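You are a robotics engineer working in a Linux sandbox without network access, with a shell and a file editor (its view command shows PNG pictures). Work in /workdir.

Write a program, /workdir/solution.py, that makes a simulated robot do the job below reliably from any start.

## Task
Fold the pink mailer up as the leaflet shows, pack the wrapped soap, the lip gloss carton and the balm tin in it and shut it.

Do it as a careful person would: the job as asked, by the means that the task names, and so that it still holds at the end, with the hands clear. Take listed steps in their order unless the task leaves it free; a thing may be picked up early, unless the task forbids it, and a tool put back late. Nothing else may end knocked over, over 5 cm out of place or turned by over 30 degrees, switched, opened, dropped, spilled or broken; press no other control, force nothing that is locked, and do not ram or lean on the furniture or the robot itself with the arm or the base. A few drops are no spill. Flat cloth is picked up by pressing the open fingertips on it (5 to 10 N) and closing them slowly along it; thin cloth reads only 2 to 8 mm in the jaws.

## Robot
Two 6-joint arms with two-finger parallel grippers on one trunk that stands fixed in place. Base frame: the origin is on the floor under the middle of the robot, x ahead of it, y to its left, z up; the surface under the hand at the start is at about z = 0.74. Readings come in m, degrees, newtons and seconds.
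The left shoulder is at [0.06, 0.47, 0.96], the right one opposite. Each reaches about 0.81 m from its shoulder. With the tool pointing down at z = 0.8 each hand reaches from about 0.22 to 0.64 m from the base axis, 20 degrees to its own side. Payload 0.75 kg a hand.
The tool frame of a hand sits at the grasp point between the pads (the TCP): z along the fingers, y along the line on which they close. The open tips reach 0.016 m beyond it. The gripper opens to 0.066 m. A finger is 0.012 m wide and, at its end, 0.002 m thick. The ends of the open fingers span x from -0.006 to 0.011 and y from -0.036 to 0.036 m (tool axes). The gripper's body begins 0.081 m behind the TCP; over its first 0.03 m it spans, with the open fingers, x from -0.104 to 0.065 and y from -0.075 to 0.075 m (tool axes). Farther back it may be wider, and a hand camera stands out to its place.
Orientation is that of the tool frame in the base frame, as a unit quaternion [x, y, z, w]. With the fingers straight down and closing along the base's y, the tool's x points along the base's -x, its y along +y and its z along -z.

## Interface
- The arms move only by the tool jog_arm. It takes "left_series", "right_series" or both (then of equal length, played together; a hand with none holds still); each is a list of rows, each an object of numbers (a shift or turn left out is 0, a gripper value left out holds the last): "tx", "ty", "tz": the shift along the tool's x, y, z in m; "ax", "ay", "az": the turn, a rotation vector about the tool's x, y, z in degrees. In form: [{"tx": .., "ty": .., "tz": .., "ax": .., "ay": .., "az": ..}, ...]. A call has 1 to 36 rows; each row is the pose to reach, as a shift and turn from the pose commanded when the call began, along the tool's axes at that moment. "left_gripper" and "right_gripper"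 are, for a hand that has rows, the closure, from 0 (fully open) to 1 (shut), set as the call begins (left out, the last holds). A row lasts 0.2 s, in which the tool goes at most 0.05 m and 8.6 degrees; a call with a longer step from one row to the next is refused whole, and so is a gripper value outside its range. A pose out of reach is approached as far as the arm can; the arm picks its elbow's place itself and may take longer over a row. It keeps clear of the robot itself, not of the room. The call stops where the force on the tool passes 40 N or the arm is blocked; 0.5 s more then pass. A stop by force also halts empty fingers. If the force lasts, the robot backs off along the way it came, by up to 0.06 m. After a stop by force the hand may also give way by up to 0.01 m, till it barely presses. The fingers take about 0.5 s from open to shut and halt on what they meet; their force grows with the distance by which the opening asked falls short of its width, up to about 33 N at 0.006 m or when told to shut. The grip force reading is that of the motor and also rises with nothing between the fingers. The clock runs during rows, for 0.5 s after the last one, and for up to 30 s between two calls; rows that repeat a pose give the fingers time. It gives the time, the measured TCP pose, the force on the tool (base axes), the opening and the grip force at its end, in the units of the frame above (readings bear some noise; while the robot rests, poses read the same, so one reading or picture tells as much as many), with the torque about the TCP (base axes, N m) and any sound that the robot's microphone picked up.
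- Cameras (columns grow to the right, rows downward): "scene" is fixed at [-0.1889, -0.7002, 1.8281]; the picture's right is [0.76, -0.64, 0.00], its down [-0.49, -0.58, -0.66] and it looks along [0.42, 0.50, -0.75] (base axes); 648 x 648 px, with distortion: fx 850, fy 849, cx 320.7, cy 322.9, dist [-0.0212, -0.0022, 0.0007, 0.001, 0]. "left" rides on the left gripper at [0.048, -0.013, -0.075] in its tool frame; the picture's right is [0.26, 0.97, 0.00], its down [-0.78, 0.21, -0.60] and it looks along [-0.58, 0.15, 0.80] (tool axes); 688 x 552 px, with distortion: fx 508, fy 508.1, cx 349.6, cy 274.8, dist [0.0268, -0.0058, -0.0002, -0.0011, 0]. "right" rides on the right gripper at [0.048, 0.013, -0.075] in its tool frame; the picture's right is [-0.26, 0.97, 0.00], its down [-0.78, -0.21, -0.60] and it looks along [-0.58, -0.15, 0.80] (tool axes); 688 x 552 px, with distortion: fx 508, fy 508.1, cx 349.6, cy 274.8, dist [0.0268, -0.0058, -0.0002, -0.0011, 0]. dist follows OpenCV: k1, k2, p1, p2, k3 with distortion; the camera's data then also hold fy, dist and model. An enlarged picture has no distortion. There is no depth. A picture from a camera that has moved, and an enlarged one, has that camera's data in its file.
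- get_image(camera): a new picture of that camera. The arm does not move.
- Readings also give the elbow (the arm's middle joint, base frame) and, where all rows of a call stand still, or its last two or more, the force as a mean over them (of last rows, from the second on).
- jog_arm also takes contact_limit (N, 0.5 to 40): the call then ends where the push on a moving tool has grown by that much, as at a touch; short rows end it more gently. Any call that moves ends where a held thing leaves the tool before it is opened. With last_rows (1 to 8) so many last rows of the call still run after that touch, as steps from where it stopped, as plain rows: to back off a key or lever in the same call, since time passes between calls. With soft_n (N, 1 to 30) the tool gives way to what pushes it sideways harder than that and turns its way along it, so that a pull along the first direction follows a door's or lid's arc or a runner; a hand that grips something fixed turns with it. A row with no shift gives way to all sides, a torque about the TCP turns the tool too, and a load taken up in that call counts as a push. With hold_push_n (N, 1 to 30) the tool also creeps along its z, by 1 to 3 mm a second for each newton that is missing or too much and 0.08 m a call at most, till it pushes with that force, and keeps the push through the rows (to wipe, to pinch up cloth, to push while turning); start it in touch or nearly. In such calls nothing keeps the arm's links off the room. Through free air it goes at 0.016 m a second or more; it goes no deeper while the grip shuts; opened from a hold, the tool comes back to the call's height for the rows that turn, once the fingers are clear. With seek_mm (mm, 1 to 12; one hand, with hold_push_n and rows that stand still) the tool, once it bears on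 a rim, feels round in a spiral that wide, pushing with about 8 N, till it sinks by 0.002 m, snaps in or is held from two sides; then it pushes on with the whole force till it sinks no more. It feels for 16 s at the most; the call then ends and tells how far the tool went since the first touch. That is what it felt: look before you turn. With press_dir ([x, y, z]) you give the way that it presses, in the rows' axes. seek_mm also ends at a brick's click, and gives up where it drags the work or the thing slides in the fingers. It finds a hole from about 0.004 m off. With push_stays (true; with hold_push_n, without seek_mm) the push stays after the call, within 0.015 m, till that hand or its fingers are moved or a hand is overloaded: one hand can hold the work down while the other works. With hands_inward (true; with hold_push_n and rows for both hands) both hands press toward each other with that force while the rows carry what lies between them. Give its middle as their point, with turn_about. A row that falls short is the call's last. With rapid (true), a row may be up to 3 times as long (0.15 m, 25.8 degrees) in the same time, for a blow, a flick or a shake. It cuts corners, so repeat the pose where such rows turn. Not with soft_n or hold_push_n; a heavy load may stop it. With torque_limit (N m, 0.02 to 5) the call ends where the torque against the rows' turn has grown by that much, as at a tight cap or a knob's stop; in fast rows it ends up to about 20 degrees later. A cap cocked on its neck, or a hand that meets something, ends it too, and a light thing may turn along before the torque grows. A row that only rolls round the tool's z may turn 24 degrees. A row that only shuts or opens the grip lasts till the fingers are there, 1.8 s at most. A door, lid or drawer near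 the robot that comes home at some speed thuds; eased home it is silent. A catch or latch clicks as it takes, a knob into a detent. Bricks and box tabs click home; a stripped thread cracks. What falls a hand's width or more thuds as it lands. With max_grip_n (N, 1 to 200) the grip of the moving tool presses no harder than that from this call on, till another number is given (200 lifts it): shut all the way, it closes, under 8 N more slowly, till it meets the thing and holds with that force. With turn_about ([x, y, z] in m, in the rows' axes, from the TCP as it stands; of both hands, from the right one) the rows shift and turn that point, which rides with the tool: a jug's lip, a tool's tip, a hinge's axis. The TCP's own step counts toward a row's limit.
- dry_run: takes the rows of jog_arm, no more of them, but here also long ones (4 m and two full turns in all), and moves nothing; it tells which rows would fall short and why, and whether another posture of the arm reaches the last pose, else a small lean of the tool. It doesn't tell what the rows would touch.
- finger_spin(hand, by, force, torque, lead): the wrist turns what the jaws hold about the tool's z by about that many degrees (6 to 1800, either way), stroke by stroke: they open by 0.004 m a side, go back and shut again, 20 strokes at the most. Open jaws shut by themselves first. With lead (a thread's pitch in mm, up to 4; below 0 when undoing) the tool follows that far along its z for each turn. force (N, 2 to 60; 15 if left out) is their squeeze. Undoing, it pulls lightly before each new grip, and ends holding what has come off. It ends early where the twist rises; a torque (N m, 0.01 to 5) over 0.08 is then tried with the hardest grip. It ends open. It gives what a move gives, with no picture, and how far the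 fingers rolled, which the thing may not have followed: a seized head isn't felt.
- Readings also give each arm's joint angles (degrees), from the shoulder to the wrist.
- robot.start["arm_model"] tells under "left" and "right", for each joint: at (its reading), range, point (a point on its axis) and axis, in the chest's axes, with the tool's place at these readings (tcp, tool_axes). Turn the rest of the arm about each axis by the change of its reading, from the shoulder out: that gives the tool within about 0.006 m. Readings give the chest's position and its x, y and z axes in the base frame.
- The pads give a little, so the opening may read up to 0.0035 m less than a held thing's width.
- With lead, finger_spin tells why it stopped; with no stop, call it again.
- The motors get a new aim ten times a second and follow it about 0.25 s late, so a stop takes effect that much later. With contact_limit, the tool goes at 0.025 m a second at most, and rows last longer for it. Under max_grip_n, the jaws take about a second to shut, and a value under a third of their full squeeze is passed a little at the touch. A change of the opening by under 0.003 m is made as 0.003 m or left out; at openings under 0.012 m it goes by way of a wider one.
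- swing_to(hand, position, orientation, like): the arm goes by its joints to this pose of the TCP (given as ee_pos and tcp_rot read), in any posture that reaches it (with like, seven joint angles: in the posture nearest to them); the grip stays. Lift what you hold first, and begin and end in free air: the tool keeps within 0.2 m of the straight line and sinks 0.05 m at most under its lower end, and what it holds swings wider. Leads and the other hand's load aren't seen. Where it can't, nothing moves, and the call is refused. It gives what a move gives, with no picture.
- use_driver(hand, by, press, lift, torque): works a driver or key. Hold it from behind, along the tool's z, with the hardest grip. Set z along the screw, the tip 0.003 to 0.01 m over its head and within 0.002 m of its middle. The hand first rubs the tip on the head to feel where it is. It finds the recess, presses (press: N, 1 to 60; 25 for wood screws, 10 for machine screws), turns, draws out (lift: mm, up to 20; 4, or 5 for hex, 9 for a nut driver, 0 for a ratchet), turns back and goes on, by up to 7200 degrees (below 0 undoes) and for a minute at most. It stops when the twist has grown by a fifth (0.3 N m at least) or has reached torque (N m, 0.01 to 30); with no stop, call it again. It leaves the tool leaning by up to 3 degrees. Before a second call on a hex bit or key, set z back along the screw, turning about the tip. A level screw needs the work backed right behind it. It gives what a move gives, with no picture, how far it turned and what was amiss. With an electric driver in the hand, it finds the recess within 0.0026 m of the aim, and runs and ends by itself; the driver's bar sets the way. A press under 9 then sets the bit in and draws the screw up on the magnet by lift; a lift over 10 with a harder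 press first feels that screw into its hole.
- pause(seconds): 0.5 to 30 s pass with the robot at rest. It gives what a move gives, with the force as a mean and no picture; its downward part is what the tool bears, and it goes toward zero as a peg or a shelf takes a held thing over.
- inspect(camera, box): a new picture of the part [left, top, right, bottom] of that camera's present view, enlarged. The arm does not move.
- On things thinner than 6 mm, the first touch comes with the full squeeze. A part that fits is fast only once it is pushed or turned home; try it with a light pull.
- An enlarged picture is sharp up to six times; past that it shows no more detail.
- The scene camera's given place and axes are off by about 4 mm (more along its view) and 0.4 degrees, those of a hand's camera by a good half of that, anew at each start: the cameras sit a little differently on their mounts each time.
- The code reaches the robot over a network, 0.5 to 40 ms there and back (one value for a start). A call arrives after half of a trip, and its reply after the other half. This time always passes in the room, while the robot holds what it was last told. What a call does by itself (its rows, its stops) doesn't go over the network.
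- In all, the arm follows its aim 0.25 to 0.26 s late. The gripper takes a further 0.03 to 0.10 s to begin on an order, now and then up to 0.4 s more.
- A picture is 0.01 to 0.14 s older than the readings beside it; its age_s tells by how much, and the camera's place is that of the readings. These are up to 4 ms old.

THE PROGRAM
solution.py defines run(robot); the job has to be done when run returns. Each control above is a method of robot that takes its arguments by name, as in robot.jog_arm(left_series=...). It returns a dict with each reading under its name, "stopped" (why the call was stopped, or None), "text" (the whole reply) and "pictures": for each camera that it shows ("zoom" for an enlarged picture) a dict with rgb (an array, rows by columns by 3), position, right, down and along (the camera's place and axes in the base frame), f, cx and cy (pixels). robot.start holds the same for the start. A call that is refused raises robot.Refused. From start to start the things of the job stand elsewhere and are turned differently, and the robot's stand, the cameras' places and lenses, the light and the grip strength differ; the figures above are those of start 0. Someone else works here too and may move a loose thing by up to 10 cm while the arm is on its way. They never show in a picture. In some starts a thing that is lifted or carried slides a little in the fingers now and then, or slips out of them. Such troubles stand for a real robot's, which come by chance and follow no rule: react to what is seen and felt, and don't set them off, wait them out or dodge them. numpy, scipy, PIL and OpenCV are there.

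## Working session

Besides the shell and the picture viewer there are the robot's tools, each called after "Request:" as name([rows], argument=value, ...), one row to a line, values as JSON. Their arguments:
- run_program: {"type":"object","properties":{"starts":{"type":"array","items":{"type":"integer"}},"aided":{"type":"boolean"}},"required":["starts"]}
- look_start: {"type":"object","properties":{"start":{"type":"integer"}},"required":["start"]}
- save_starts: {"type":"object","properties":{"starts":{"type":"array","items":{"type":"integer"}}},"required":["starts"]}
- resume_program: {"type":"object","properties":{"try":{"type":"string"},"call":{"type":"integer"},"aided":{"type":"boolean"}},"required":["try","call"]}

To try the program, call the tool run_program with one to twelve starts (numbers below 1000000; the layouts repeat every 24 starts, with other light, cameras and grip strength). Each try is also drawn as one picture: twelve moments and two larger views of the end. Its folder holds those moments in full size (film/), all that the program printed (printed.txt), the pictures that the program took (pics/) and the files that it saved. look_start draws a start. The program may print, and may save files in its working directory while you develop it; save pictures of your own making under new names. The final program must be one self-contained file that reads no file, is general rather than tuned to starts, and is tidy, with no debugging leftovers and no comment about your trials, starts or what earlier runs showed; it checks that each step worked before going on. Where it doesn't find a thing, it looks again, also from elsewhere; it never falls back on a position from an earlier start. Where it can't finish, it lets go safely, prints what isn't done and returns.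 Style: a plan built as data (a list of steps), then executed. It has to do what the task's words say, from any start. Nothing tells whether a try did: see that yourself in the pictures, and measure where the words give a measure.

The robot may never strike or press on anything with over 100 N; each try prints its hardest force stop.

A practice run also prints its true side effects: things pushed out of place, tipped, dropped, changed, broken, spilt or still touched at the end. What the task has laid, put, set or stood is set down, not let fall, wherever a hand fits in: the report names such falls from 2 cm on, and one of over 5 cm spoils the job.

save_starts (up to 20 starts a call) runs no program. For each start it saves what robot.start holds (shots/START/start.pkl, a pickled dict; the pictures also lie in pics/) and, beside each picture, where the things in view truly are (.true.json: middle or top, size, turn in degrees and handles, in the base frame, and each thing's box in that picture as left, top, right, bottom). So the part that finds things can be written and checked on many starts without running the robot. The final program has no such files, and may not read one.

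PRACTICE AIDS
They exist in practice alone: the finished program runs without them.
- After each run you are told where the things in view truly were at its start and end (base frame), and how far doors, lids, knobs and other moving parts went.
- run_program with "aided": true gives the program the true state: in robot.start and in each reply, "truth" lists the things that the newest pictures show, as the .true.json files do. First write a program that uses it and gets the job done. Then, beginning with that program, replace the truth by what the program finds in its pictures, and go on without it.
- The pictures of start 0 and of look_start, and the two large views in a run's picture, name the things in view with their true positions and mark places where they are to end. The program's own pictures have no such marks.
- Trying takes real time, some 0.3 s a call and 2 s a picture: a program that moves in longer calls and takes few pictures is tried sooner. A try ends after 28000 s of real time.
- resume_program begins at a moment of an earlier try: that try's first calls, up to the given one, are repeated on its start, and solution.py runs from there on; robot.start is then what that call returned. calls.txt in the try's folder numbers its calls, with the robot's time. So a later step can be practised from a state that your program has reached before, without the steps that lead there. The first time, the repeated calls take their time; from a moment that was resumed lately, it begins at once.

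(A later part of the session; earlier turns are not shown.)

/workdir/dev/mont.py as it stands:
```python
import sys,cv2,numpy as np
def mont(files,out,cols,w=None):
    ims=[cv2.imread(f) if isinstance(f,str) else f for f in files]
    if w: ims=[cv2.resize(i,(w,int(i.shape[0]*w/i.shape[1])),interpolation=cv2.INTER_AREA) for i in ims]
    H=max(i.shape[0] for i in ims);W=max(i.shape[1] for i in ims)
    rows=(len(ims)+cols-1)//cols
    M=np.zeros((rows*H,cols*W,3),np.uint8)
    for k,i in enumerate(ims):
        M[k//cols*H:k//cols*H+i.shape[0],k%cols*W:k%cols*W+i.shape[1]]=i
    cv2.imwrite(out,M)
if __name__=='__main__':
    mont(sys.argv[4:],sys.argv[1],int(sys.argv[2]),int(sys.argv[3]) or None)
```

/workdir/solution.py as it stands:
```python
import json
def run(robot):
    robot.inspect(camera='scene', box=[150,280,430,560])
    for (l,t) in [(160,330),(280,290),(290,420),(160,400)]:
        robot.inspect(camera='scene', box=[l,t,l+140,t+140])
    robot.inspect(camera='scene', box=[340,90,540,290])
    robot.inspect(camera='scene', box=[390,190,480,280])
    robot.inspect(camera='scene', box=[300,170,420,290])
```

Request:
run_program(starts=[2])

```text
start 2: the program ran to its end; ended at 0 s after 8 calls; force stops 0; side effects: none; picture: runs/004_start2/film.png
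truly, at the start (base frame, m): pink mailer middle [0.41, 0.28, 0.741], turned -64.0 degrees; wrapped soap middle [0.594, -0.215, 0.755], turned -133.0 degrees; pink mailer inside top [0.414, 0.282, 0.743], turned -64.0 degrees; lip gloss carton middle [0.531, -0.157, 0.755], turned -133.0 degrees; balm tin middle [0.472, -0.103, 0.754], turned -133.0 degrees; pink mailer front wall middle [0.329, 0.241, 0.741], turned to 0.0 degrees (shut 90.0, open 0.0); pink mailer right front ear middle [0.38, 0.137, 0.741], turned to -0.0 degrees (shut 90.0, open 0.0); pink mailer right outer wall middle [0.464, 0.168, 0.741], turned to -0.0 degrees (shut 90.0, open 0.0); pink mailer right wall top middle [0.48, 0.136, 0.741], turned to 0.0 degrees (shut 90.0, open 0.0); pink mailer left front ear middle [0.279, 0.346, 0.741], turned to -0.0 degrees (shut 90.0, open 0.0); pink mailer right inner wall middle [0.494, 0.105, 0.741], turned to 0.0 degrees (shut 90.0, open 0.0); pink mailer left outer wall middle [0.356, 0.393, 0.741], turned to -0.0 degrees (shut 90.0, open 0.0); pink mailer right back ear middle [0.541, 0.214, 0.741], turned to 0.0 degrees (shut 90.0, open 0.0); pink mailer back wall middle [0.492, 0.32, 0.741], turned to -0.0 degrees (shut 90.0, open 0.0); pink mailer left wall top middle [0.34, 0.424, 0.741], turned to 0.0 degrees (shut 90.0, open 0.0); project board middle [0.531, -0.157, 0.743], turned -133.0 degrees
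truly, at the end (base frame, m): pink mailer middle [0.41, 0.28, 0.741], turned -64.0 degrees; wrapped soap middle [0.594, -0.215, 0.755], turned -133.0 degrees; pink mailer inside top [0.414, 0.282, 0.743], turned -64.0 degrees; lip gloss carton middle [0.531, -0.157, 0.755], turned -133.0 degrees; balm tin middle [0.472, -0.103, 0.754], turned -133.0 degrees; pink mailer front wall middle [0.329, 0.241, 0.741], turned to 0.0 degrees (shut 90.0, open 0.0); pink mailer right front ear middle [0.38, 0.137, 0.741], turned to -0.0 degrees (shut 90.0, open 0.0); pink mailer right outer wall middle [0.464, 0.168, 0.741], turned to -0.0 degrees (shut 90.0, open 0.0); pink mailer right wall top middle [0.48, 0.136, 0.741], turned to 0.0 degrees (shut 90.0, open 0.0); pink mailer left front ear middle [0.279, 0.346, 0.741], turned to -0.0 degrees (shut 90.0, open 0.0); pink mailer right inner wall middle [0.494, 0.105, 0.741], turned to 0.0 degrees (shut 90.0, open 0.0); pink mailer left outer wall middle [0.356, 0.393, 0.741], turned to -0.0 degrees (shut 90.0, open 0.0); pink mailer right back ear middle [0.541, 0.214, 0.741], turned to 0.0 degrees (shut 90.0, open 0.0); pink mailer back wall middle [0.492, 0.32, 0.741], turned to -0.0 degrees (shut 90.0, open 0.0); pink mailer left wall top middle [0.34, 0.424, 0.741], turned to 0.0 degrees (shut 90.0, open 0.0); project board middle [0.531, -0.157, 0.743], turned -133.0 degrees
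truly, parts that move: pink mailer front wall turns from 90 (shut) to 0 (open) degrees: 0 at the start, 0 to 0 on the way, 0 at the end; pink mailer right front ear turns from 90 (shut) to 0 (open) degrees: -0 at the start, -0 to -0 on the way, -0 at the end; pink mailer right outer wall turns from 90 (shut) to 0 (open) degrees: -0 at the start, -0 to -0 on the way, -0 at the end; pink mailer right wall top turns from 90 (shut) to 0 (open) degrees: 0 at the start, 0 to 0 on the way, 0 at the end; pink mailer left front ear turns from 90 (shut) to 0 (open) degrees: -0 at the start, -0 to -0 on the way, -0 at the end; pink mailer right inner wall turns from 90 (shut) to 0 (open) degrees: 0 at the start, 0 to 0 on the way, 0 at the end; pink mailer left outer wall turns from 90 (shut) to 0 (open) degrees: -0 at the start, -0 to -0 on the way, -0 at the end; pink mailer right back ear turns from 90 (shut) to 0 (open) degrees: 0 at the start, 0 to 0 on the way, 0 at the end
```

```bash
cd /workdir; cat > dev/rect.py <<'E'
import json,cv2,numpy as np,sys
def load(f):
    c=json.load(open(f.replace('.png','.json')))
    c['rgb']=cv2.imread(f)[:,:,::-1].copy()
    return c
def proj(c,P):
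    P=np.asarray(P,float)-np.array(c['position'])
    x=P@np.array(c['right']);y=P@np.array(c['down']);z=P@np.array(c['along'])
    x=x/z;y=y/z
    if c.get('dist') is not None:
        k1,k2,p1,p2,k3=c['dist'];r2=x*x+y*y;g=1+k1*r2+k2*r2*r2
        x,y=x*g+2*p1*x*y+p2*(r2+2*x*x),y*g+p1*(r2+2*y*y)+2*p2*x*y
    return np.stack([c['cx']+c['f']*x,c['cy']+c.get('fy',c['f'])*y],-1)
def rect(c,o,yaw,ur,vr,res,z=0.743):
    u=np.arange(ur[0],ur[1],res);v=np.arange(vr[1],vr[0],-res)
    U,V=np.meshgrid(u,v);a=np.radians(yaw)
    P=np.stack([o[0]+U*np.cos(a)-V*np.sin(a),o[1]+U*np.sin(a)+V*np.cos(a),z+0*U],-1)
    p=proj(c,P).astype(np.float32)
    return cv2.remap(c['rgb'],p[...,0],p[...,1],cv2.INTER_CUBIC)
E
python3 - <<'E'
import sys; sys.path.insert(0,'dev')
from rect import *
ims=[]
for k in range(1,6):
    c=load(f'runs/004_start2/pics/00{k}_zoom.png')
    ims.append(rect(c,(0.41,0.28),-64,(-0.25,0.25),(-0.14,0.30),0.0004))
out=ims[0].copy()
for i in ims[1:]:
    m=cv2.erode((i.sum(2)>0).astype(np.uint8),np.ones((9,9)))>0
    out[m]=i[m]
out=out[:,:,::-1].copy()
for u in range(-240,250,20):
    x=int((u/1000+0.25)/0.0004); cv2.line(out,(x,0),(x,12),(0,0,0)); cv2.putText(out,str(u),(x-14,26),0,0.4,(0,0,0))
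for v in range(-120,300,20):
    y=int((0.30-v/1000)/0.0004); cv2.line(out,(0,y),(12,y),(0,0,0)); cv2.putText(out,str(v),(14,y+4),0,0.4,(0,0,0))
cv2.imwrite('out/m.png',out)
E
python3 dev/mont.py out/m2.png 3 560 runs/004_start2/pics/00[678]_zoom.png; cat runs/004_start2/pics/001_zoom.json
```

```text
{"position": [0.2594, 0.6971, 1.6005], "right": [-0.9185, -0.3954, 0.0], "down": [-0.3193, 0.7417, -0.5899], "along": [0.2332, -0.5418, -0.8075], "f": 1247.0, "cx": 395.5, "cy": 99.0, "age_s": 0.122}
```

View /workdir/out/m.png

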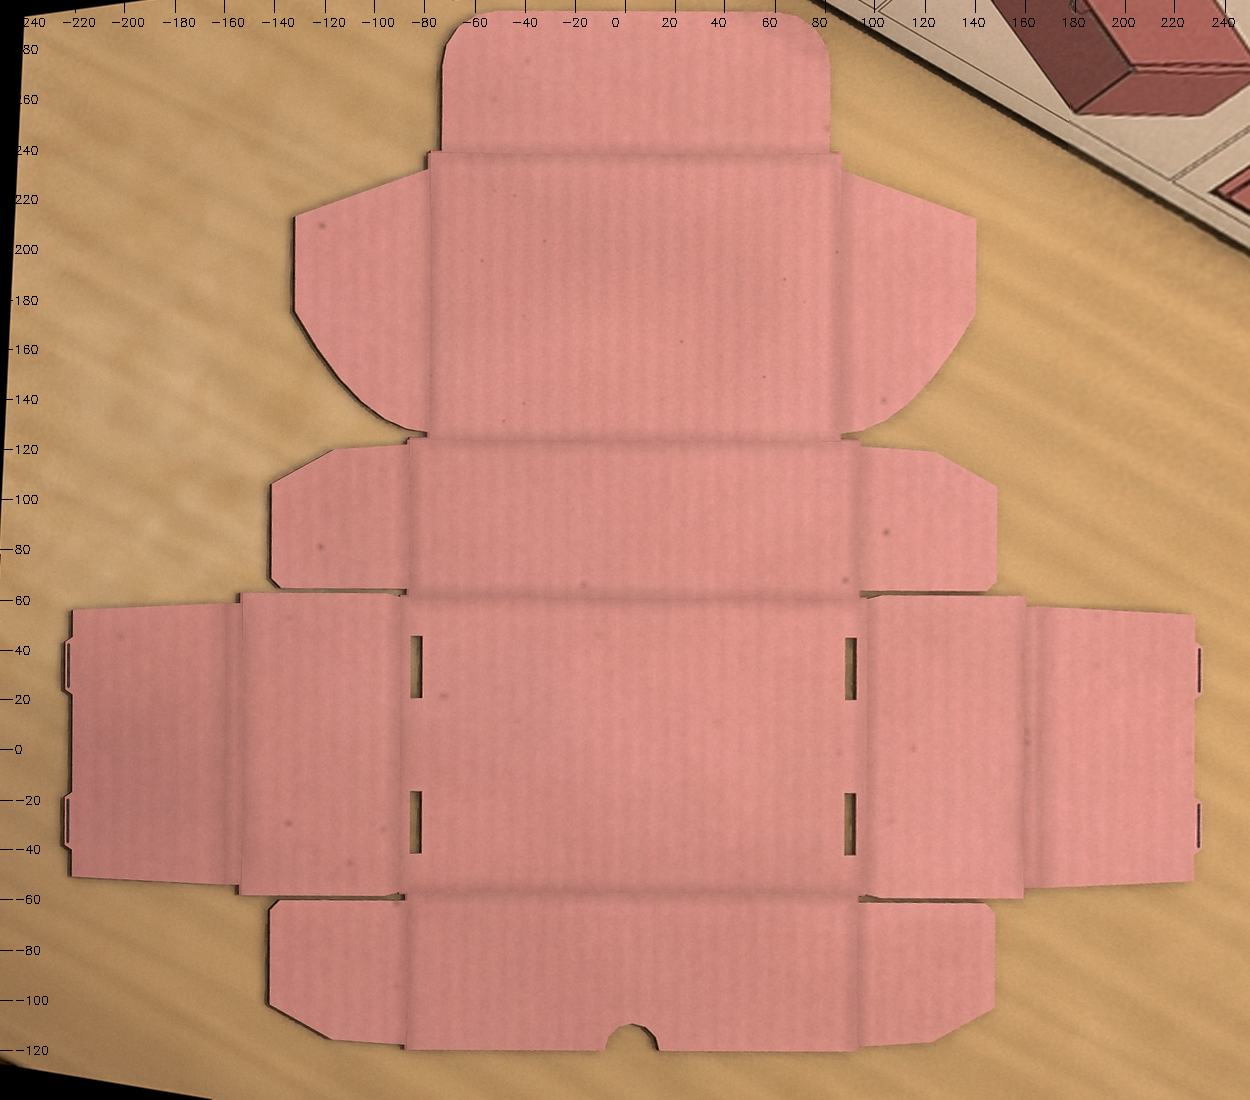

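View /workdir/out/m2.png

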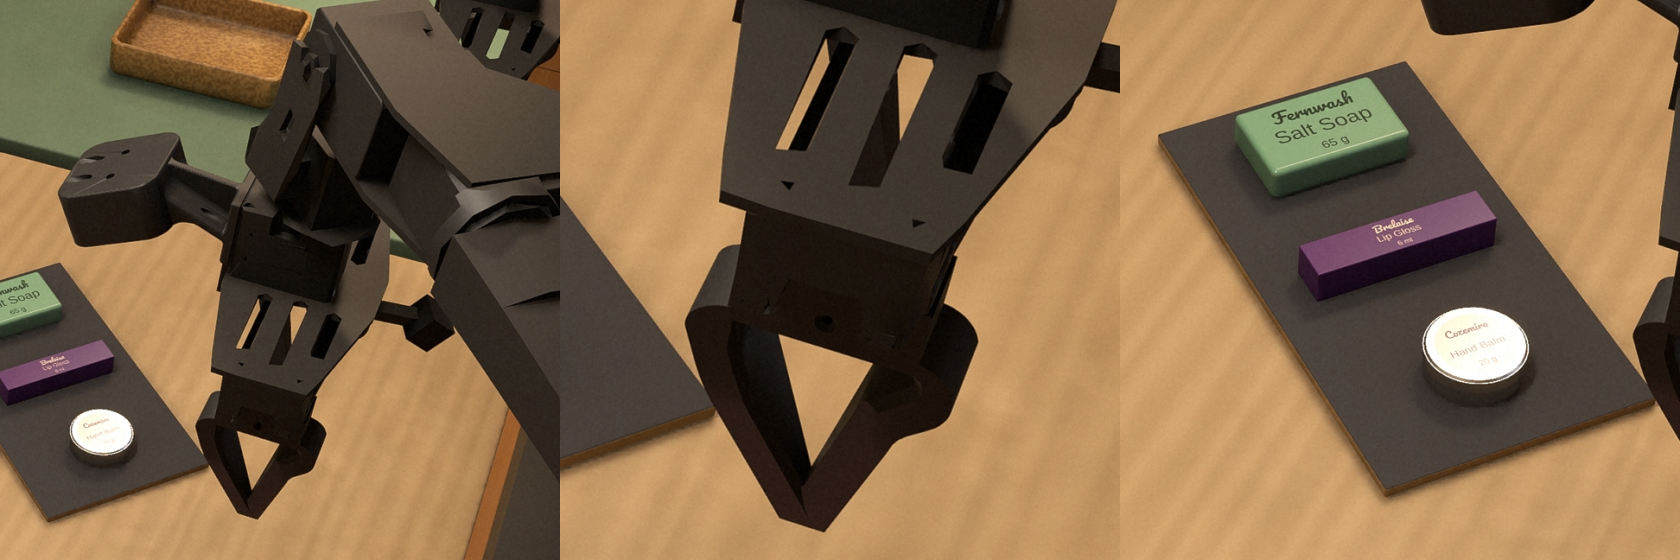

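```bash
cd /workdir; python3 - <<'E'
import sys; sys.path.insert(0,'dev')
from rect import *
from mont import mont
ims=[]
for s in (2,3,4,6,7,10,12,13,15,18,21,23):
    c=load(f'shots/{s}/pics/000_scene.png')
    im=rect(c,(0,0),-90,(-0.65,0.55),(0.0,0.95),0.003,z=0.74)[:,:,::-1].copy()
    for x in np.arange(0,0.95,0.1):
        r=int((0.95-x)/0.003); cv2.line(im,(0,r),(400,r),(255,255,0),1) if abs(x-0.2)<1e-6 else cv2.line(im,(0,r),(10,r),(255,255,0),1)
    cv2.line(im,(int(0.65/0.003),0),(int(0.65/0.003),400),(255,255,0),1)
    cv2.putText(im,f"{s} {np.round(c['position'],2)}",(12,14),0,0.5,(255,255,255))
    ims.append(im)
mont(ims,'out/m.png',4)
import pickle
for s in range(24):
    d=pickle.load(open(f'shots/{s}/start.pkl','rb'))
    print(s,d['pictures']['scene']['position'].round(2),d['pictures']['scene']['f'],d['chest position'],d['left_ee_pos'],d['right_ee_pos'])
E
```

```text
0 [-0.19 -0.7   1.83] 850.0 [-0.0, -0.0, 0.9601] [0.2904, 0.005, 1.0583] [0.4319, -0.3282, 1.022]
1 [-0.12 -0.95  2.18] 850.0 [0.0001, -0.0, 0.9601] [0.3534, 0.0194, 0.9884] [0.4049, -0.3427, 0.9883]
2 [0.26 0.7  1.6 ] 542.5 [0.0001, 0.0002, 0.96] [0.3121, 0.1675, 1.0724] [0.2756, -0.0896, 1.0739]
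3 [-0.02 -0.32  1.57] 576.2 [-0.0001, 0.0, 0.9599] [0.4174, 0.2217, 1.0034] [0.3311, -0.1251, 1.0373]
4 [0.14 0.17 1.8 ] 540.2 [-0.0001, 0.0001, 0.9599] [0.334, 0.1164, 1.0139] [0.3355, -0.1129, 1.0344]
5 [-0.17 -1.05  2.06] 850.0 [-0.0001, 0.0, 0.96] [0.342, 0.0906, 0.994] [0.3708, -0.2623, 1.0548]
6 [0.16 0.65 1.46] 634.7 [0.0001, -0.0001, 0.9599] [0.3346, 0.1161, 1.0279] [0.3604, -0.2123, 1.0432]
7 [0.17 0.62 1.52] 571.3 [-0.0001, -0.0, 0.9599] [0.328, 0.1344, 1.0212] [0.3853, -0.1626, 0.9781]
8 [-0.07 -0.92  2.12] 850.0 [0.0002, 0.0002, 0.9599] [0.3351, 0.1142, 1.0032] [0.3666, -0.2013, 0.9905]
9 [ 0.04 -0.8   1.82] 810.8 [0.0002, -0.0001, 0.9602] [0.2863, 0.0458, 1.043] [0.3593, -0.2139, 1.0071]
10 [0.36 0.6  1.67] 583.3 [-0.0, 0.0001, 0.9598] [0.3919, 0.1471, 0.978] [0.3658, -0.2534, 1.008]
11 [-0.15 -0.8   1.63] 850.0 [0.0001, 0.0, 0.9599] [0.2843, 0.0597, 1.0522] [0.4784, -0.3189, 0.9811]
12 [-0.26 -0.23  1.53] 531.9 [-0.0, 0.0001, 0.9598] [0.3582, 0.2164, 1.032] [0.3349, -0.114, 0.9918]
13 [ 0.15 -0.64  1.6 ] 594.8 [0.0001, 0.0, 0.9599] [0.35, 0.0552, 1.0336] [0.3999, -0.3631, 1.0136]
14 [ 0.26 -0.47  1.63] 651.6 [-0.0001, -0.0, 0.9601] [0.2664, 0.1143, 1.0728] [0.3635, -0.2067, 1.0406]
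15 [ 0.48 -0.73  1.47] 573.8 [0.0, -0.0001, 0.96] [0.3765, 0.1819, 0.9885] [0.324, -0.1425, 1.0252]
16 [-0.07 -0.55  1.82] 833.3 [-0.0, 0.0, 0.9601] [0.3374, 0.1084, 1.0342] [0.3651, -0.2043, 1.0435]
17 [ 0.24 -0.53  1.59] 607.2 [-0.0, -0.0, 0.96] [0.3347, 0.1156, 0.9897] [0.4057, -0.2594, 1.0531]
18 [ 0.01 -0.27  1.63] 597.8 [0.0, -0.0001, 0.96] [0.3133, 0.1659, 1.0405] [0.3395, -0.1015, 1.0392]
19 [ 0.2  -0.95  1.68] 850.0 [-0.0, -0.0001, 0.9598] [0.3366, 0.11, 0.9824] [0.3166, -0.1585, 1.053]
20 [0.32 0.53 1.56] 581.0 [-0.0001, -0.0, 0.96] [0.2849, 0.0528, 1.0424] [0.3996, -0.301, 1.0101]
21 [0.03 0.19 1.73] 653.0 [-0.0, -0.0001, 0.9601] [0.399, 0.2533, 1.0387] [0.3273, -0.1348, 1.0017]
22 [ 0.12 -0.55  1.56] 686.3 [-0.0, 0.0001, 0.9601] [0.2705, 0.1055, 1.0688] [0.3291, -0.1303, 1.0195]
23 [-0.24 -0.67  1.78] 850.0 [-0.0001, -0.0001, 0.96] [0.2813, 0.0696, 1.045] [0.3452, -0.2358, 1.0521]
```

View /workdir/out/m.png

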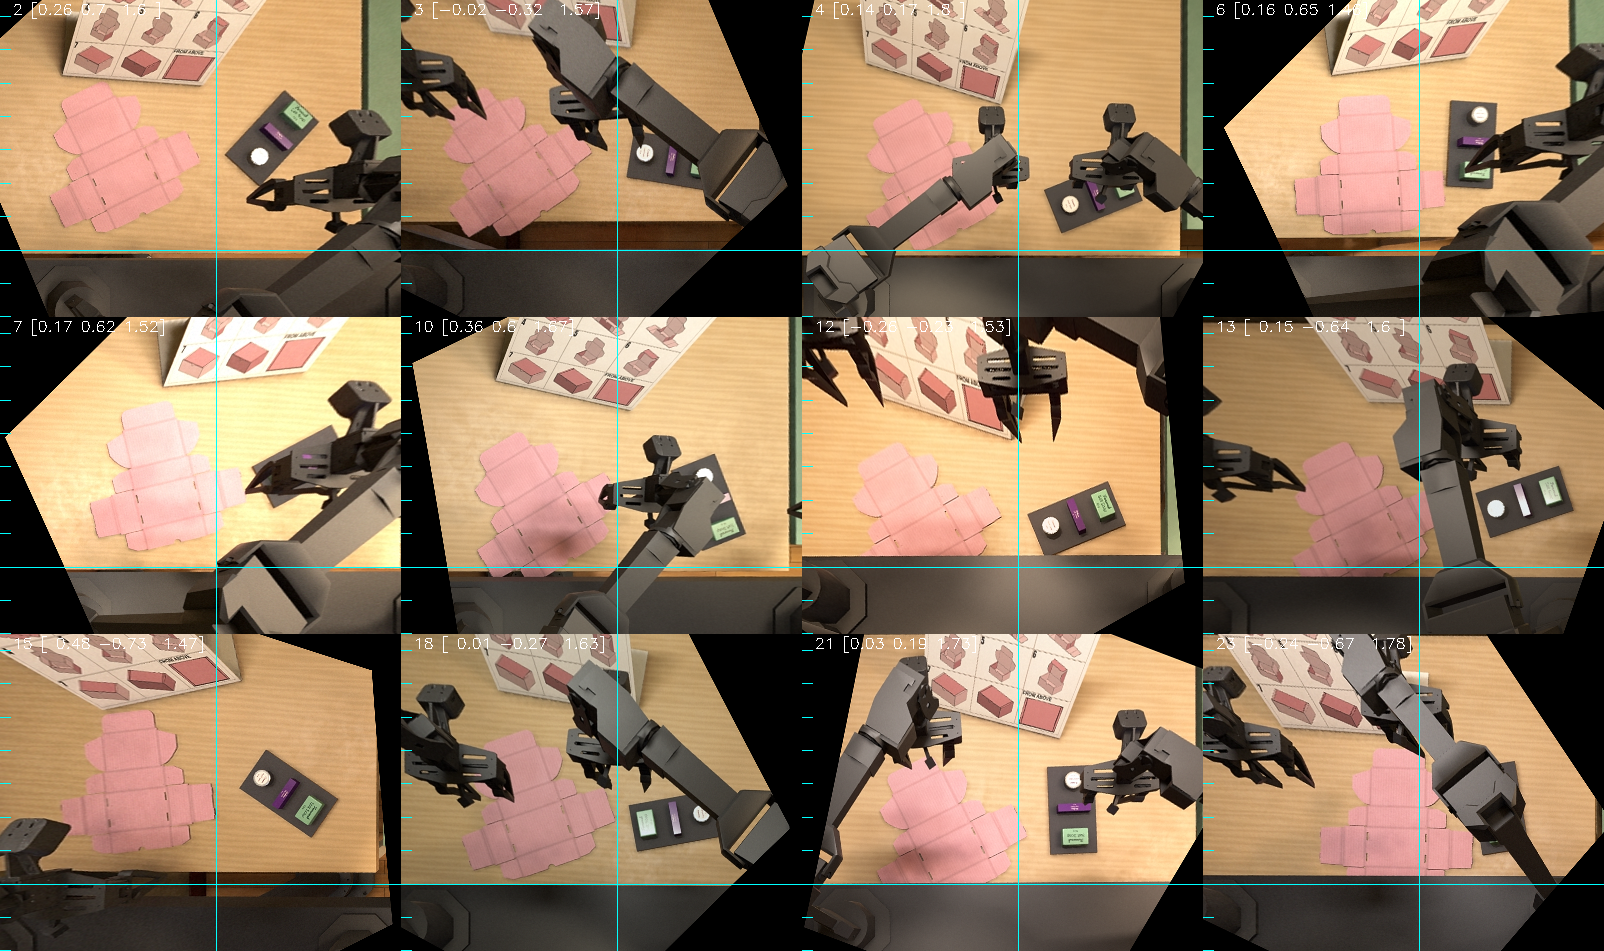

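```bash
cd /workdir; cat > dev/base0.py <<'E'
import json, pickle, time
import numpy as np
import cv2
from scipy.spatial.transform import Rotation as Rot

def unit(v):
    v=np.asarray(v,float); return v/np.linalg.norm(v)
def pose(R,p):
    T=np.eye(4); T[:3,:3]=R; T[:3,3]=p; return T
def inv(T):
    return pose(T[:3,:3].T,-T[:3,:3].T@T[:3,3])
def axes(z,y):
    z=unit(z); y=np.asarray(y,float); y=unit(y-z*(y@z)); return np.column_stack([np.cross(y,z),y,z])
def rot(v,deg): return Rot.from_rotvec(unit(v)*np.radians(deg)).as_matrix()
def between(A,B,s):
    w=Rot.from_matrix(A[:3,:3].T@B[:3,:3]).as_rotvec()
    return pose(A[:3,:3]@Rot.from_rotvec(w*s).as_matrix(),A[:3,3]*(1-s)+B[:3,3]*s)
def gap(A,B):
    return np.linalg.norm(A[:3,3]-B[:3,3]),np.degrees(Rot.from_matrix(A[:3,:3].T@B[:3,:3]).magnitude())
class Rig:
    def __init__(s,robot):
        s.r=robot; s.last=robot.start; s.cmd={h:s.meas(h) for h in ('left','right')}; s.log=[]
    def meas(s,h):
        return pose(Rot.from_quat(s.last[h+'_tcp_rot']).as_matrix(),s.last[h+'_ee_pos'])
    def swing(s,h,T):
        s.last=s.r.swing_to(hand=h,position=list(map(float,T[:3,3])),orientation=list(map(float,Rot.from_matrix(T[:3,:3]).as_quat())))
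        s.cmd[h]=T.copy(); return s.last
    def rows(s,h,path):
        out=[]
        for T in path:
            D=inv(s.cmd[h])@T; w=Rot.from_matrix(D[:3,:3]).as_rotvec(degrees=True)
            out.append(dict(zip(('tx','ty','tz','ax','ay','az'),map(float,[*D[:3,3],*w]))))
        return out
    def move(s,left=None,right=None,step=0.03,turn=7,hold=0,grip={},**kw):
        way={h:([w] if isinstance(w,np.ndarray) else list(w)) for h,w in (('left',left),('right',right)) if w is not None}
        n=max(len(w) for w in way.values())
        path={h:[] for h in way}; at={h:s.cmd[h] for h in way}
        for k in range(n):
            to={h:w[min(k,len(w)-1)] for h,w in way.items()}
            m=max(1,int(np.ceil(max(max(gap(at[h],to[h])[0]/step,gap(at[h],to[h])[1]/turn) for h in way))))
            for h in way: path[h]+=[between(at[h],to[h],(i+1)/m) for i in range(m)]
            at=to
        for h in way: path[h]+=[path[h][-1]]*hold
        N=len(next(iter(path.values())))
        for a in range(0,N,36):
            args={h+'_series':s.rows(h,p[a:a+36]) for h,p in path.items()}
            args.update({h+'_gripper':g for h,g in grip.items()})
            s.last=s.r.jog_arm(**args,**kw)
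            for h,p in path.items(): s.cmd[h]=p[a:a+36][-1]
            if s.last['stopped']:
                print('STOP',s.last['stopped'])
                for h in path: s.cmd[h]=s.meas(h)
                break
        return s.last
    def err(s,h):
        M=s.meas(h);C=s.cmd[h]
        return np.round((M[:3,3]-C[:3,3])*1000,1).tolist(),np.round(Rot.from_matrix(M[:3,:3]@C[:3,:3].T).as_rotvec(degrees=True),1).tolist(),s.last[h+'_ft_force']
E
cat dev/base0.py - > solution.py <<'E'
def run(robot):
    g=Rig(robot); D=(0,0,-1)
    r=g.move(left=pose(axes(D,(0,1,0)),(0.33,0.45,1.0)),right=pose(axes(D,(0,1,0)),(0.33,-0.45,1.0)))
    print(r['text'],r.keys(),r['pictures'].keys()); print(g.err('left'),g.err('right'))
    r=robot.get_image(camera='scene'); print(r['text'][:300],r.keys())
    r=robot.dry_run(left_series=[{'tx':-0.6},{'tx':0.1}]); print(r['text'],r.keys())
    # hand shape
    c=robot.start['pictures']['scene']; 
    P=np.array([0.36,0.33,0.98]); v=unit(P-c['position']); side=unit(np.cross(v,(0,0,1))); dn=np.cross(v,side)
    def zoom(P,w):
        q=P-c['position']; z=q@c['along']; x=c['cx']+c['f']*(q@c['right'])/z; y=c['cy']+c['f']*(q@c['down'])/z; h=w/2*c['f']/z
        robot.inspect(camera='scene',box=[int(x-h),int(y-h),int(x+h),int(y+h)])
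    P=np.array([0.5,0.2,0.98]); v=unit(P-c['position']); z=unit(np.cross(v,c['right'])); z=z*np.sign(z[0])
    z=unit(z); print(v,z)
    for y,gr in ((np.cross(z,v),0),(np.cross(z,v),1),(v,1)):
        y=y*np.sign(y@np.array([0.3,1,0.]))
        T=pose(axes(z,y),P)
        try:
            r=g.swing('left',T)
        except robot.Refused as e: print(e); continue
        r=g.move(left=T,grip={'left':gr},hold=3); print(g.err('left'),r['left_opening'],r['left_joint angles'],np.round(g.meas('left'),4).tolist())
        zoom(P-0.09*z,0.3); zoom(P-0.03*z,0.15); robot.get_image(camera='left')
E
```

```text
(no output)
```

Request:
run_program(starts=[4])

```text
start 4: the program ran to its end; ended at 3 s after 6 calls; force stops 0; side effects: none; picture: runs/005_start4/film.png
truly, at the start (base frame, m): pink mailer middle [0.365, 0.237, 0.741], turned -61.0 degrees; wrapped soap middle [0.398, -0.297, 0.755], turned -158.0 degrees; pink mailer inside top [0.368, 0.238, 0.743], turned -61.0 degrees; lip gloss carton middle [0.366, -0.218, 0.755], turned -158.0 degrees; balm tin middle [0.336, -0.144, 0.754], turned -158.0 degrees; pink mailer right front ear middle [0.342, 0.092, 0.741], turned to -0.0 degrees (shut 90.0, open 0.0); pink mailer right outer wall middle [0.424, 0.127, 0.741], turned to -0.0 degrees (shut 90.0, open 0.0); pink mailer front wall middle [0.285, 0.193, 0.741], turned to 0.0 degrees (shut 90.0, open 0.0); pink mailer right wall top middle [0.441, 0.096, 0.741], turned to 0.0 degrees (shut 90.0, open 0.0); pink mailer right inner wall middle [0.458, 0.066, 0.741], turned to 0.0 degrees (shut 90.0, open 0.0); project board middle [0.366, -0.218, 0.743], turned -158.0 degrees; pink mailer right back ear middle [0.499, 0.177,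 0.741], turned to 0.0 degrees (shut 90.0, open 0.0); pink mailer back wall middle [0.444, 0.28, 0.741], turned to -0.0 degrees (shut 90.0, open 0.0); pink mailer left front ear middle [0.231, 0.296, 0.741], turned to -0.0 degrees (shut 90.0, open 0.0); pink mailer left outer wall middle [0.305, 0.346, 0.741], turned to -0.0 degrees (shut 90.0, open 0.0); pink mailer right lid wing middle [0.573, 0.23, 0.741], turned to 0.0 degrees (shut 90.0, open 0.0)
truly, at the end (base frame, m): pink mailer middle [0.365, 0.237, 0.741], turned -61.0 degrees; wrapped soap middle [0.398, -0.297, 0.755], turned -158.0 degrees; pink mailer inside top [0.368, 0.238, 0.743], turned -61.0 degrees; lip gloss carton middle [0.366, -0.218, 0.755], turned -158.0 degrees; balm tin middle [0.336, -0.144, 0.754], turned -158.0 degrees; pink mailer left inner wall middle [0.272, 0.407, 0.741], turned to 0.0 degrees (shut 90.0, open 0.0); pink mailer left wall top middle [0.288, 0.377, 0.741], turned to 0.0 degrees (shut 90.0, open 0.0); pink mailer left back ear middle [0.388, 0.381, 0.741], turned to 0.0 degrees (shut 90.0, open 0.0); pink mailer left outer wall middle [0.305, 0.346, 0.741], turned to -0.0 degrees (shut 90.0, open 0.0); pink mailer left lid wing middle [0.473, 0.415, 0.741], turned to 0.0 degrees (shut 90.0, open 0.0); pillow mist middle [0.386, -0.67, 0.786], turned -90.0 degrees; pink mailer left front ear middle [0.231, 0.296, 0.741], turned to -0.0 degrees (shut 90.0, open 0.0); pink mailer back wall middle [0.444, 0.28, 0.741], turned to -0.0 degrees (shut 90.0, open 0.0); pink mailer lid middle [0.522, 0.322, 0.741], turned to -0.0 degrees (shut 90.0, open 0.0); project board middle [0.366, -0.218, 0.743], turned -158.0 degrees; pink mailer front wall middle [0.285, 0.193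, 0.741], turned to 0.0 degrees (shut 90.0, open 0.0)
truly, parts that move: pink mailer right front ear turns from 90 (shut) to 0 (open) degrees: -0 at the start, -0 to -0 on the way, -0 at the end; pink mailer right outer wall turns from 90 (shut) to 0 (open) degrees: -0 at the start, -0 to -0 on the way, -0 at the end; pink mailer front wall turns from 90 (shut) to 0 (open) degrees: 0 at the start, 0 to 0 on the way, 0 at the end; pink mailer right wall top turns from 90 (shut) to 0 (open) degrees: 0 at the start, 0 to 0 on the way, 0 at the end; pink mailer right inner wall turns from 90 (shut) to 0 (open) degrees: 0 at the start, 0 to 0 on the way, 0 at the end; pink mailer right back ear turns from 90 (shut) to 0 (open) degrees: 0 at the start, 0 to 0 on the way, 0 at the end; pink mailer back wall turns from 90 (shut) to 0 (open) degrees: -0 at the start, -0 to -0 on the way, -0 at the end; pink mailer left front ear turns from 90 (shut) to 0 (open) degrees: -0 at the start, -0 to -0 on the way, -0 at the end
time_s: 3.0
left_ee_pos: [0.3318, 0.4479, 0.998]
left_tcp_rot: [0.0, 1.0, -0.004, -0.007]
left_ft_force: [12.0, -2.7, 3.5]
left_torque: [0.07, 0.29, 0.01]
left_opening: 0.0661
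left_grasp_force: 0.1
left_joint angles: [4.2, -14.4, 0.0, 117.4, 0.6, 77.7, 4.0]
left_elbow: [0.0431, 0.471, 1.2651]
right_ee_pos: [0.3297, -0.4481, 0.9972]
right_tcp_rot: [-0.001, 1.0, 0.006, -0.008]
right_ft_force: [11.7, 1.9, 4.7]
right_torque: [-0.07, 0.38, -0.01]
right_opening: 0.0661
right_grasp_force: 0.2
right_joint angles: [4.1, -14.7, 0.0, 117.9, 0.7, 77.7, 3.8]
right_elbow: [0.042, -0.4709, 1.2651]
left joints allow a turn about the tool's z of: [170.0, -170.0]
right joints allow a turn about the tool's z of: [170.0, -170.0]
chest position: [-0.0001, 0.0001, 0.9599]
chest axes: [[1.0, 0.0, 0.0], [0.0, 1.0, 0.0], [0.0, 0.0, 1.0]] dict_keys(['stopped', 'text', 'time_s', 'left_ee_pos', 'left_tcp_rot', 'left_ft_force', 'left_torque', 'left_opening', 'left_grasp_force', 'left_joint angles', 'left_elbow', 'right_ee_pos', 'right_tcp_rot', 'right_ft_force', 'right_torque', 'right_opening', 'right_grasp_force', 'right_joint angles', 'right_elbow', "left joints allow a turn about the tool's z of", "right joints allow a turn about the tool's z of", 'chest position', 'chest axes', 'pictures']) dict_keys([])
([1.8, -2.1, -2.0], [-0.5, 0.8, 0.0], [12.0, -2.7, 3.5]) ([-0.3, 1.9, -2.8], [0.7, 0.9, 0.1], [11.7, 1.9, 4.7])
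taken dict_keys(['stopped', 'text', 'taken', 'pictures'])
left hand would fall short: row 1, 2 (row 1: the arm is stretched; short by 0.315 m and 0.0 degrees; another posture of the arm reaches the last pose) dict_keys(['stopped', 'text', 'left hand would fall short', 'pictures'])
[ 0.40066266  0.03182521 -0.91567275] [ 0.86804227 -0.3330114   0.36824724]
it found no way there; nothing moved
it found no way there; nothing moved
it found no way there; nothing moved
```

```bash
cd /workdir; cat >> dev/base0.py <<'E'
SH={'left':np.array([0.06,0.47,0.96]),'right':np.array([0.06,-0.47,0.96])}
L1,L2,L3,A1=0.3059,0.3,0.1997,11.23
def fk(h,q):
    s=-1 if h=='left' else 1
    q1,q2,_,q4,q5,q6,q7=q
    R1=rot((0,0,1),s*q1); e=SH[h]+R1@rot((0,1,0),q2+A1)@np.array([0,0,L1])
    R2=R1@rot((0,1,0),q2+q4); w=e+R2[:,2]*L2
    R=R2@rot((0,0,1),s*q5)@rot((0,1,0),q6)@rot((0,0,1),s*q7)
    return pose(R,w+R[:,2]*L3),e,w
def ik(h,T):
    s=-1 if h=='left' else 1
    w=T[:3,3]-L3*T[:3,2]-SH[h]; hd=np.degrees(np.arctan2(w[1],w[0])); r=np.hypot(w[0],w[1]); d=np.linalg.norm(w)
    if d>L1+L2: return None
    b=np.degrees(np.arccos((d*d-L1*L1-L2*L2)/(2*L1*L2))); a=np.degrees(np.arctan2(r,w[2])-np.arccos((d*d+L1*L1-L2*L2)/(2*L1*d)))
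    q2=a-A1; q4=b+A1
    R=(rot((0,0,1),hd)@rot((0,1,0),q2+q4)).T@T[:3,:3]
    q5,q6,q7=Rot.from_matrix(R).as_euler('ZYZ',degrees=True)
    return np.array([s*hd,q2,0,q4,s*q5,q6,s*q7])
E
cat dev/base0.py - > /tmp/t.py <<'E'
for s in (0,5):
  d=pickle.load(open(f'shots/{s}/start.pkl','rb'))
  for h in SH:
    T,e,w=fk(h,d[h+'_joint angles']); print(T[:3,3].round(4),d[h+'_ee_pos'],Rot.from_matrix(T[:3,:3]).as_quat().round(3),d[h+'_tcp_rot'],ik(h,T).round(1),d[h+'_joint angles'])
E
python3 /tmp/t.py
cat dev/base0.py - > solution.py <<'E'
def run(robot):
    g=Rig(robot); D=(0,0,-1)
    r=g.move(left=pose(axes(D,(0,1,0)),(0.36,0.3,1.0)),right=pose(axes(D,(0,1,0)),(0.33,-0.45,1.0)))
    c=robot.start['pictures']['scene']; 
    def zoom(P,w):
        q=P-c['position']; z=q@c['along']; x=c['cx']+c['f']*(q@c['right'])/z; y=c['cy']+c['f']*(q@c['down'])/z; h=w/2*c['f']/z
        robot.inspect(camera='scene',box=[int(x-h),int(y-h),int(x+h),int(y+h)])
    P=np.array([0.42,0.0,0.95]); v=unit(P-c['position']); z=np.array([0.6,-0.8,0]); z=unit(z-v*(z@v))
    print(v,z)
    z=unit(z+np.array([0,0,-0.0]))
    out=[]
    for y,gr in ((np.cross(z,v),0),(np.cross(z,v),1),(v,1)):
        y=y*np.sign(y@np.array([1,1,-3.]))
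        T=pose(axes(z,y),P)
        r=g.move(left=T,grip={'left':gr},hold=3); print(g.err('left'),r['left_opening'],r['left_joint angles'],ik('left',g.meas('left')).round(1))
        out.append(g.meas('left'))
        zoom(P-0.09*z,0.3); zoom(P-0.03*z,0.15); robot.get_image(camera='left')
    pickle.dump(out,open('poses.pkl','wb'))
E
```

```text
[0.2908 0.0051 1.0588] [0.2904, 0.005, 1.0583] [-0.     1.     0.007 -0.003] [0.0, 1.0, 0.007, -0.003] [ 63.6  42.1   0.   25.2  -0.  113.6  63.6] [63.6, 42.1, 0.0, 25.2, 0.0, 113.6, 63.6]
[ 0.4321 -0.3283  1.0225] [0.4319, -0.3282, 1.022] [-0.001  1.    -0.    -0.004] [-0.001, 1.0, -0.001, -0.003] [20.8  8.   0.  87.1  0.1 85.3 20.7] [20.8, 8.0, 0.0, 87.1, 0.1, 85.3, 20.7]
[0.3422 0.0907 0.9938] [0.342, 0.0906, 0.994] [ 0.001  1.     0.006 -0.003] [0.001, 1.0, 0.005, -0.003] [53.4 23.9  0.  69.3 -0.1 87.6 53.3] [53.4, 23.9, 0.0, 69.3, -0.1, 87.6, 53.3]
[ 0.3705 -0.2622  1.0551] [0.3708, -0.2623, 1.0548] [-0.002  1.    -0.003 -0.004] [-0.001, 1.0, -0.004, -0.004] [33.8  3.1  0.  87.2  0.  90.3 33.6] [33.8, 3.1, 0.0, 87.2, 0.0, 90.3, 33.6]
```

Request:
run_program(starts=[4])

```text
start 4: the program ran to its end; ended at 10 s after 13 calls; force stops 0; side effects: none; picture: runs/006_start4/film.png
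truly, at the start (base frame, m): pink mailer middle [0.365, 0.237, 0.741], turned -61.0 degrees; wrapped soap middle [0.398, -0.297, 0.755], turned -158.0 degrees; pink mailer inside top [0.368, 0.238, 0.743], turned -61.0 degrees; lip gloss carton middle [0.366, -0.218, 0.755], turned -158.0 degrees; balm tin middle [0.336, -0.144, 0.754], turned -158.0 degrees; pink mailer right front ear middle [0.342, 0.092, 0.741], turned to -0.0 degrees (shut 90.0, open 0.0); pink mailer right outer wall middle [0.424, 0.127, 0.741], turned to -0.0 degrees (shut 90.0, open 0.0); pink mailer front wall middle [0.285, 0.193, 0.741], turned to 0.0 degrees (shut 90.0, open 0.0); pink mailer right wall top middle [0.441, 0.096, 0.741], turned to 0.0 degrees (shut 90.0, open 0.0); pink mailer right inner wall middle [0.458, 0.066, 0.741], turned to 0.0 degrees (shut 90.0, open 0.0); project board middle [0.366, -0.218, 0.743], turned -158.0 degrees; pink mailer right back ear middle [0.499, 0.177, 0.741], turned to 0.0 degrees (shut 90.0, open 0.0); pink mailer back wall middle [0.444, 0.28, 0.741], turned to -0.0 degrees (shut 90.0, open 0.0); pink mailer left front ear middle [0.231, 0.296, 0.741], turned to -0.0 degrees (shut 90.0, open 0.0); pink mailer left outer wall middle [0.305, 0.346, 0.741], turned to -0.0 degrees (shut 90.0, open 0.0); pink mailer right lid wing middle [0.573, 0.23, 0.741], turned to 0.0 degrees (shut 90.0, open 0.0)
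truly, at the end (base frame, m): pink mailer middle [0.365, 0.237, 0.741], turned -61.0 degrees; wrapped soap middle [0.398, -0.297, 0.755], turned -158.0 degrees; pink mailer inside top [0.368, 0.238, 0.743], turned -61.0 degrees; lip gloss carton middle [0.366, -0.218, 0.755], turned -158.0 degrees; balm tin middle [0.336, -0.144, 0.754], turned -158.0 degrees; pink mailer right wall top middle [0.441, 0.096, 0.741], turned to 0.0 degrees (shut 90.0, open 0.0); pink mailer right inner wall middle [0.458, 0.066, 0.741], turned to 0.0 degrees (shut 90.0, open 0.0); pink mailer right front ear middle [0.342, 0.092, 0.741], turned to -0.0 degrees (shut 90.0, open 0.0); pink mailer right outer wall middle [0.424, 0.127, 0.741], turned to -0.0 degrees (shut 90.0, open 0.0); pink mailer right back ear middle [0.499, 0.177, 0.741], turned to 0.0 degrees (shut 90.0, open 0.0); pink mailer front wall middle [0.285, 0.193, 0.741], turned to 0.0 degrees (shut 90.0, open 0.0); pillow mist middle [0.386, -0.67, 0.786], turned -90.0 degrees; pink mailer back wall middle [0.444, 0.28, 0.741], turned to -0.0 degrees (shut 90.0, open 0.0); pink mailer right lid wing middle [0.573, 0.23, 0.741], turned to 0.0 degrees (shut 90.0, open 0.0); project board middle [0.366, -0.218, 0.743], turned -158.0 degrees; pink mailer lid middle [0.522, 0.322, 0.741], turned to -0.0 degrees (shut 90.0, open 0.0)
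truly, parts that move: pink mailer right front ear turns from 90 (shut) to 0 (open) degrees: -0 at the start, -0 to -0 on the way, -0 at the end; pink mailer right outer wall turns from 90 (shut) to 0 (open) degrees: -0 at the start, -0 to -0 on the way, -0 at the end; pink mailer front wall turns from 90 (shut) to 0 (open) degrees: 0 at the start, 0 to 0 on the way, 0 at the end; pink mailer right wall top turns from 90 (shut) to 0 (open) degrees: 0 at the start, 0 to 0 on the way, 0 at the end; pink mailer right inner wall turns from 90 (shut) to 0 (open) degrees: 0 at the start, 0 to 0 on the way, 0 at the end; pink mailer right back ear turns from 90 (shut) to 0 (open) degrees: 0 at the start, 0 to 0 on the way, 0 at the end; pink mailer back wall turns from 90 (shut) to 0 (open) degrees: -0 at the start, -0 to -0 on the way, -0 at the end; pink mailer left front ear turns from 90 (shut) to 0 (open) degrees: -0 at the start, -0 to -0 on the way, -0 at the end
[ 0.30608883 -0.18828635 -0.93319766] [ 0.52805748 -0.7820481   0.33099256]
([-15.1, 67.9, 14.8], [11.1, 22.5, 11.0], [-6.2, 9.8, 5.1]) 0.0661 [53.0, 19.8, 0.0, 124.7, -167.8, 51.4, 174.4] [  53.    19.9    0.   124.6 -167.8   51.4  174.4]
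([-15.6, 66.5, 15.6], [10.9, 22.3, 10.7], [-4.3, 8.0, 5.6]) 0.0 [53.0, 20.0, 0.0, 124.5, -168.0, 51.6, 174.4] [  53.    20.     0.   124.5 -168.    51.6  174.5]
([-15.6, 66.2, 15.7], [66.2, -48.9, 21.4], [-6.0, 9.2, 2.3]) 0.0 [53.1, 20.0, 0.0, 124.4, -167.9, 51.6, 174.4] [  53.1   20.     0.   124.4 -167.8   51.7  174.4]
```

```bash
cd /workdir; cat dev/base0.py - > solution.py <<'E'
def jm(g,h,q,**kw):
    q0=np.array(g.last[h+'_joint angles']); q=np.array(q,float); n=int(max(abs(q-q0))/4)+1
    return g.move(**{h:[fk(h,q0+(q-q0)*(i+1)/n)[0] for i in range(n)]},step=0.045,turn=8,**kw)
def run(robot):
    g=Rig(robot); D=(0,0,-1)
    r=g.move(left=pose(axes(D,(0,1,0)),(0.36,0.3,1.0)),right=pose(axes(D,(0,1,0)),(0.33,-0.45,1.0)))
    c=robot.start['pictures']['scene']; 
    def zoom(P,w):
        q=P-c['position']; z=q@c['along']; x=c['cx']+c['f']*(q@c['right'])/z; y=c['cy']+c['f']*(q@c['down'])/z; h=w/2*c['f']/z
        robot.inspect(camera='scene',box=[int(x-h),int(y-h),int(x+h),int(y+h)])
    out=[]
    jm(g,'left',[50,20,0,100,0,-50,0])
    for q7,gr in ((-12,0),(-12,1),(78,1)):
        r=jm(g,'left',[50,25,0,110,0,-63,q7],grip={'left':gr},hold=3); print(g.err('left'),r['left_opening'],r['left_joint angles'])
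        T=g.meas('left'); out.append(T); P=T[:3,3]; z=T[:3,2]; print(unit(P-c['position'])@T[:3,:3])
        zoom(P-0.09*z,0.3); zoom(P-0.03*z,0.15); robot.get_image(camera='left')
    pickle.dump(out,open('poses.pkl','wb'))
E
```

```text
(no output)
```

Request:
run_program(starts=[4])

```text
start 4: the program ran to its end; ended at 20 s after 14 calls; force stops 0; side effects: none; picture: runs/007_start4/film.png
truly, at the start (base frame, m): pink mailer middle [0.365, 0.237, 0.741], turned -61.0 degrees; wrapped soap middle [0.398, -0.297, 0.755], turned -158.0 degrees; pink mailer inside top [0.368, 0.238, 0.743], turned -61.0 degrees; lip gloss carton middle [0.366, -0.218, 0.755], turned -158.0 degrees; balm tin middle [0.336, -0.144, 0.754], turned -158.0 degrees; pink mailer right front ear middle [0.342, 0.092, 0.741], turned to -0.0 degrees (shut 90.0, open 0.0); pink mailer right outer wall middle [0.424, 0.127, 0.741], turned to -0.0 degrees (shut 90.0, open 0.0); pink mailer front wall middle [0.285, 0.193, 0.741], turned to 0.0 degrees (shut 90.0, open 0.0); pink mailer right wall top middle [0.441, 0.096, 0.741], turned to 0.0 degrees (shut 90.0, open 0.0); pink mailer right inner wall middle [0.458, 0.066, 0.741], turned to 0.0 degrees (shut 90.0, open 0.0); project board middle [0.366, -0.218, 0.743], turned -158.0 degrees; pink mailer right back ear middle [0.499, 0.177, 0.741], turned to 0.0 degrees (shut 90.0, open 0.0); pink mailer back wall middle [0.444, 0.28, 0.741], turned to -0.0 degrees (shut 90.0, open 0.0); pink mailer left front ear middle [0.231, 0.296, 0.741], turned to -0.0 degrees (shut 90.0, open 0.0); pink mailer left outer wall middle [0.305, 0.346, 0.741], turned to -0.0 degrees (shut 90.0, open 0.0); pink mailer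 right lid wing middle [0.573, 0.23, 0.741], turned to 0.0 degrees (shut 90.0, open 0.0)
truly, at the end (base frame, m): pink mailer middle [0.365, 0.237, 0.741], turned -61.0 degrees; wrapped soap middle [0.398, -0.297, 0.755], turned -158.0 degrees; pink mailer inside top [0.368, 0.238, 0.743], turned -61.0 degrees; lip gloss carton middle [0.366, -0.218, 0.755], turned -158.0 degrees; balm tin middle [0.336, -0.144, 0.754], turned -158.0 degrees; pillow mist middle [0.386, -0.67, 0.786], turned -90.0 degrees; pink mailer right inner wall middle [0.458, 0.066, 0.741], turned to 0.0 degrees (shut 90.0, open 0.0); pink mailer right wall top middle [0.441, 0.096, 0.741], turned to 0.0 degrees (shut 90.0, open 0.0); pink mailer right outer wall middle [0.424, 0.127, 0.741], turned to -0.0 degrees (shut 90.0, open 0.0); pink mailer right front ear middle [0.342, 0.092, 0.741], turned to -0.0 degrees (shut 90.0, open 0.0); project board middle [0.366, -0.218, 0.743], turned -158.0 degrees; pink mailer right back ear middle [0.499, 0.177, 0.741], turned to 0.0 degrees (shut 90.0, open 0.0); earplugs middle [0.376, -0.75, 0.752], turned -78.0 degrees; pink mailer front wall middle [0.285, 0.193, 0.741], turned to 0.0 degrees (shut 90.0, open 0.0); pink mailer right lid wing middle [0.573, 0.23, 0.741], turned to 0.0 degrees (shut 90.0, open 0.0); pink mailer back wall middle [0.444, 0.28, 0.741], turned to -0.0 degrees (shut 90.0, open 0.0)
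truly, parts that move: pink mailer right front ear turns from 90 (shut) to 0 (open) degrees: -0 at the start, -0 to -0 on the way, -0 at the end; pink mailer right outer wall turns from 90 (shut) to 0 (open) degrees: -0 at the start, -0 to -0 on the way, -0 at the end; pink mailer front wall turns from 90 (shut) to 0 (open) degrees: 0 at the start, 0 to 0 on the way, 0 at the end; pink mailer right wall top turns from 90 (shut) to 0 (open) degrees: 0 at the start, 0 to 0 on the way, 0 at the end; pink mailer right inner wall turns from 90 (shut) to 0 (open) degrees: 0 at the start, 0 to 0 on the way, 0 at the end; pink mailer right back ear turns from 90 (shut) to 0 (open) degrees: 0 at the start, 0 to 0 on the way, 0 at the end; pink mailer back wall turns from 90 (shut) to 0 (open) degrees: -0 at the start, -0 to -0 on the way, -0 at the end; pink mailer left front ear turns from 90 (shut) to 0 (open) degrees: -0 at the start, -0 to -0 on the way, -0 at the end
([0.0, 0.1, 8.4], [-0.7, -0.4, -0.2], [2.2, -3.5, 5.4]) 0.0661 [49.9, 24.3, 0.0, 109.7, -0.3, -62.6, -11.7]
[ 0.99723566 -0.04327695  0.06039995]
([-0.4, 0.1, 7.6], [-0.6, -0.5, -0.2], [2.0, -1.9, 5.7]) 0.0 [49.9, 24.3, 0.0, 109.7, -0.4, -62.7, -11.7]
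[ 0.99707076 -0.04628448  0.06089043]
([0.0, 0.1, 6.0], [-0.1, -0.3, -0.2], [-1.4, 1.0, 4.1]) 0.0 [49.9, 24.4, 0.0, 109.8, -0.4, -62.5, 78.1]
[0.04862031 0.99651679 0.06775216]
```

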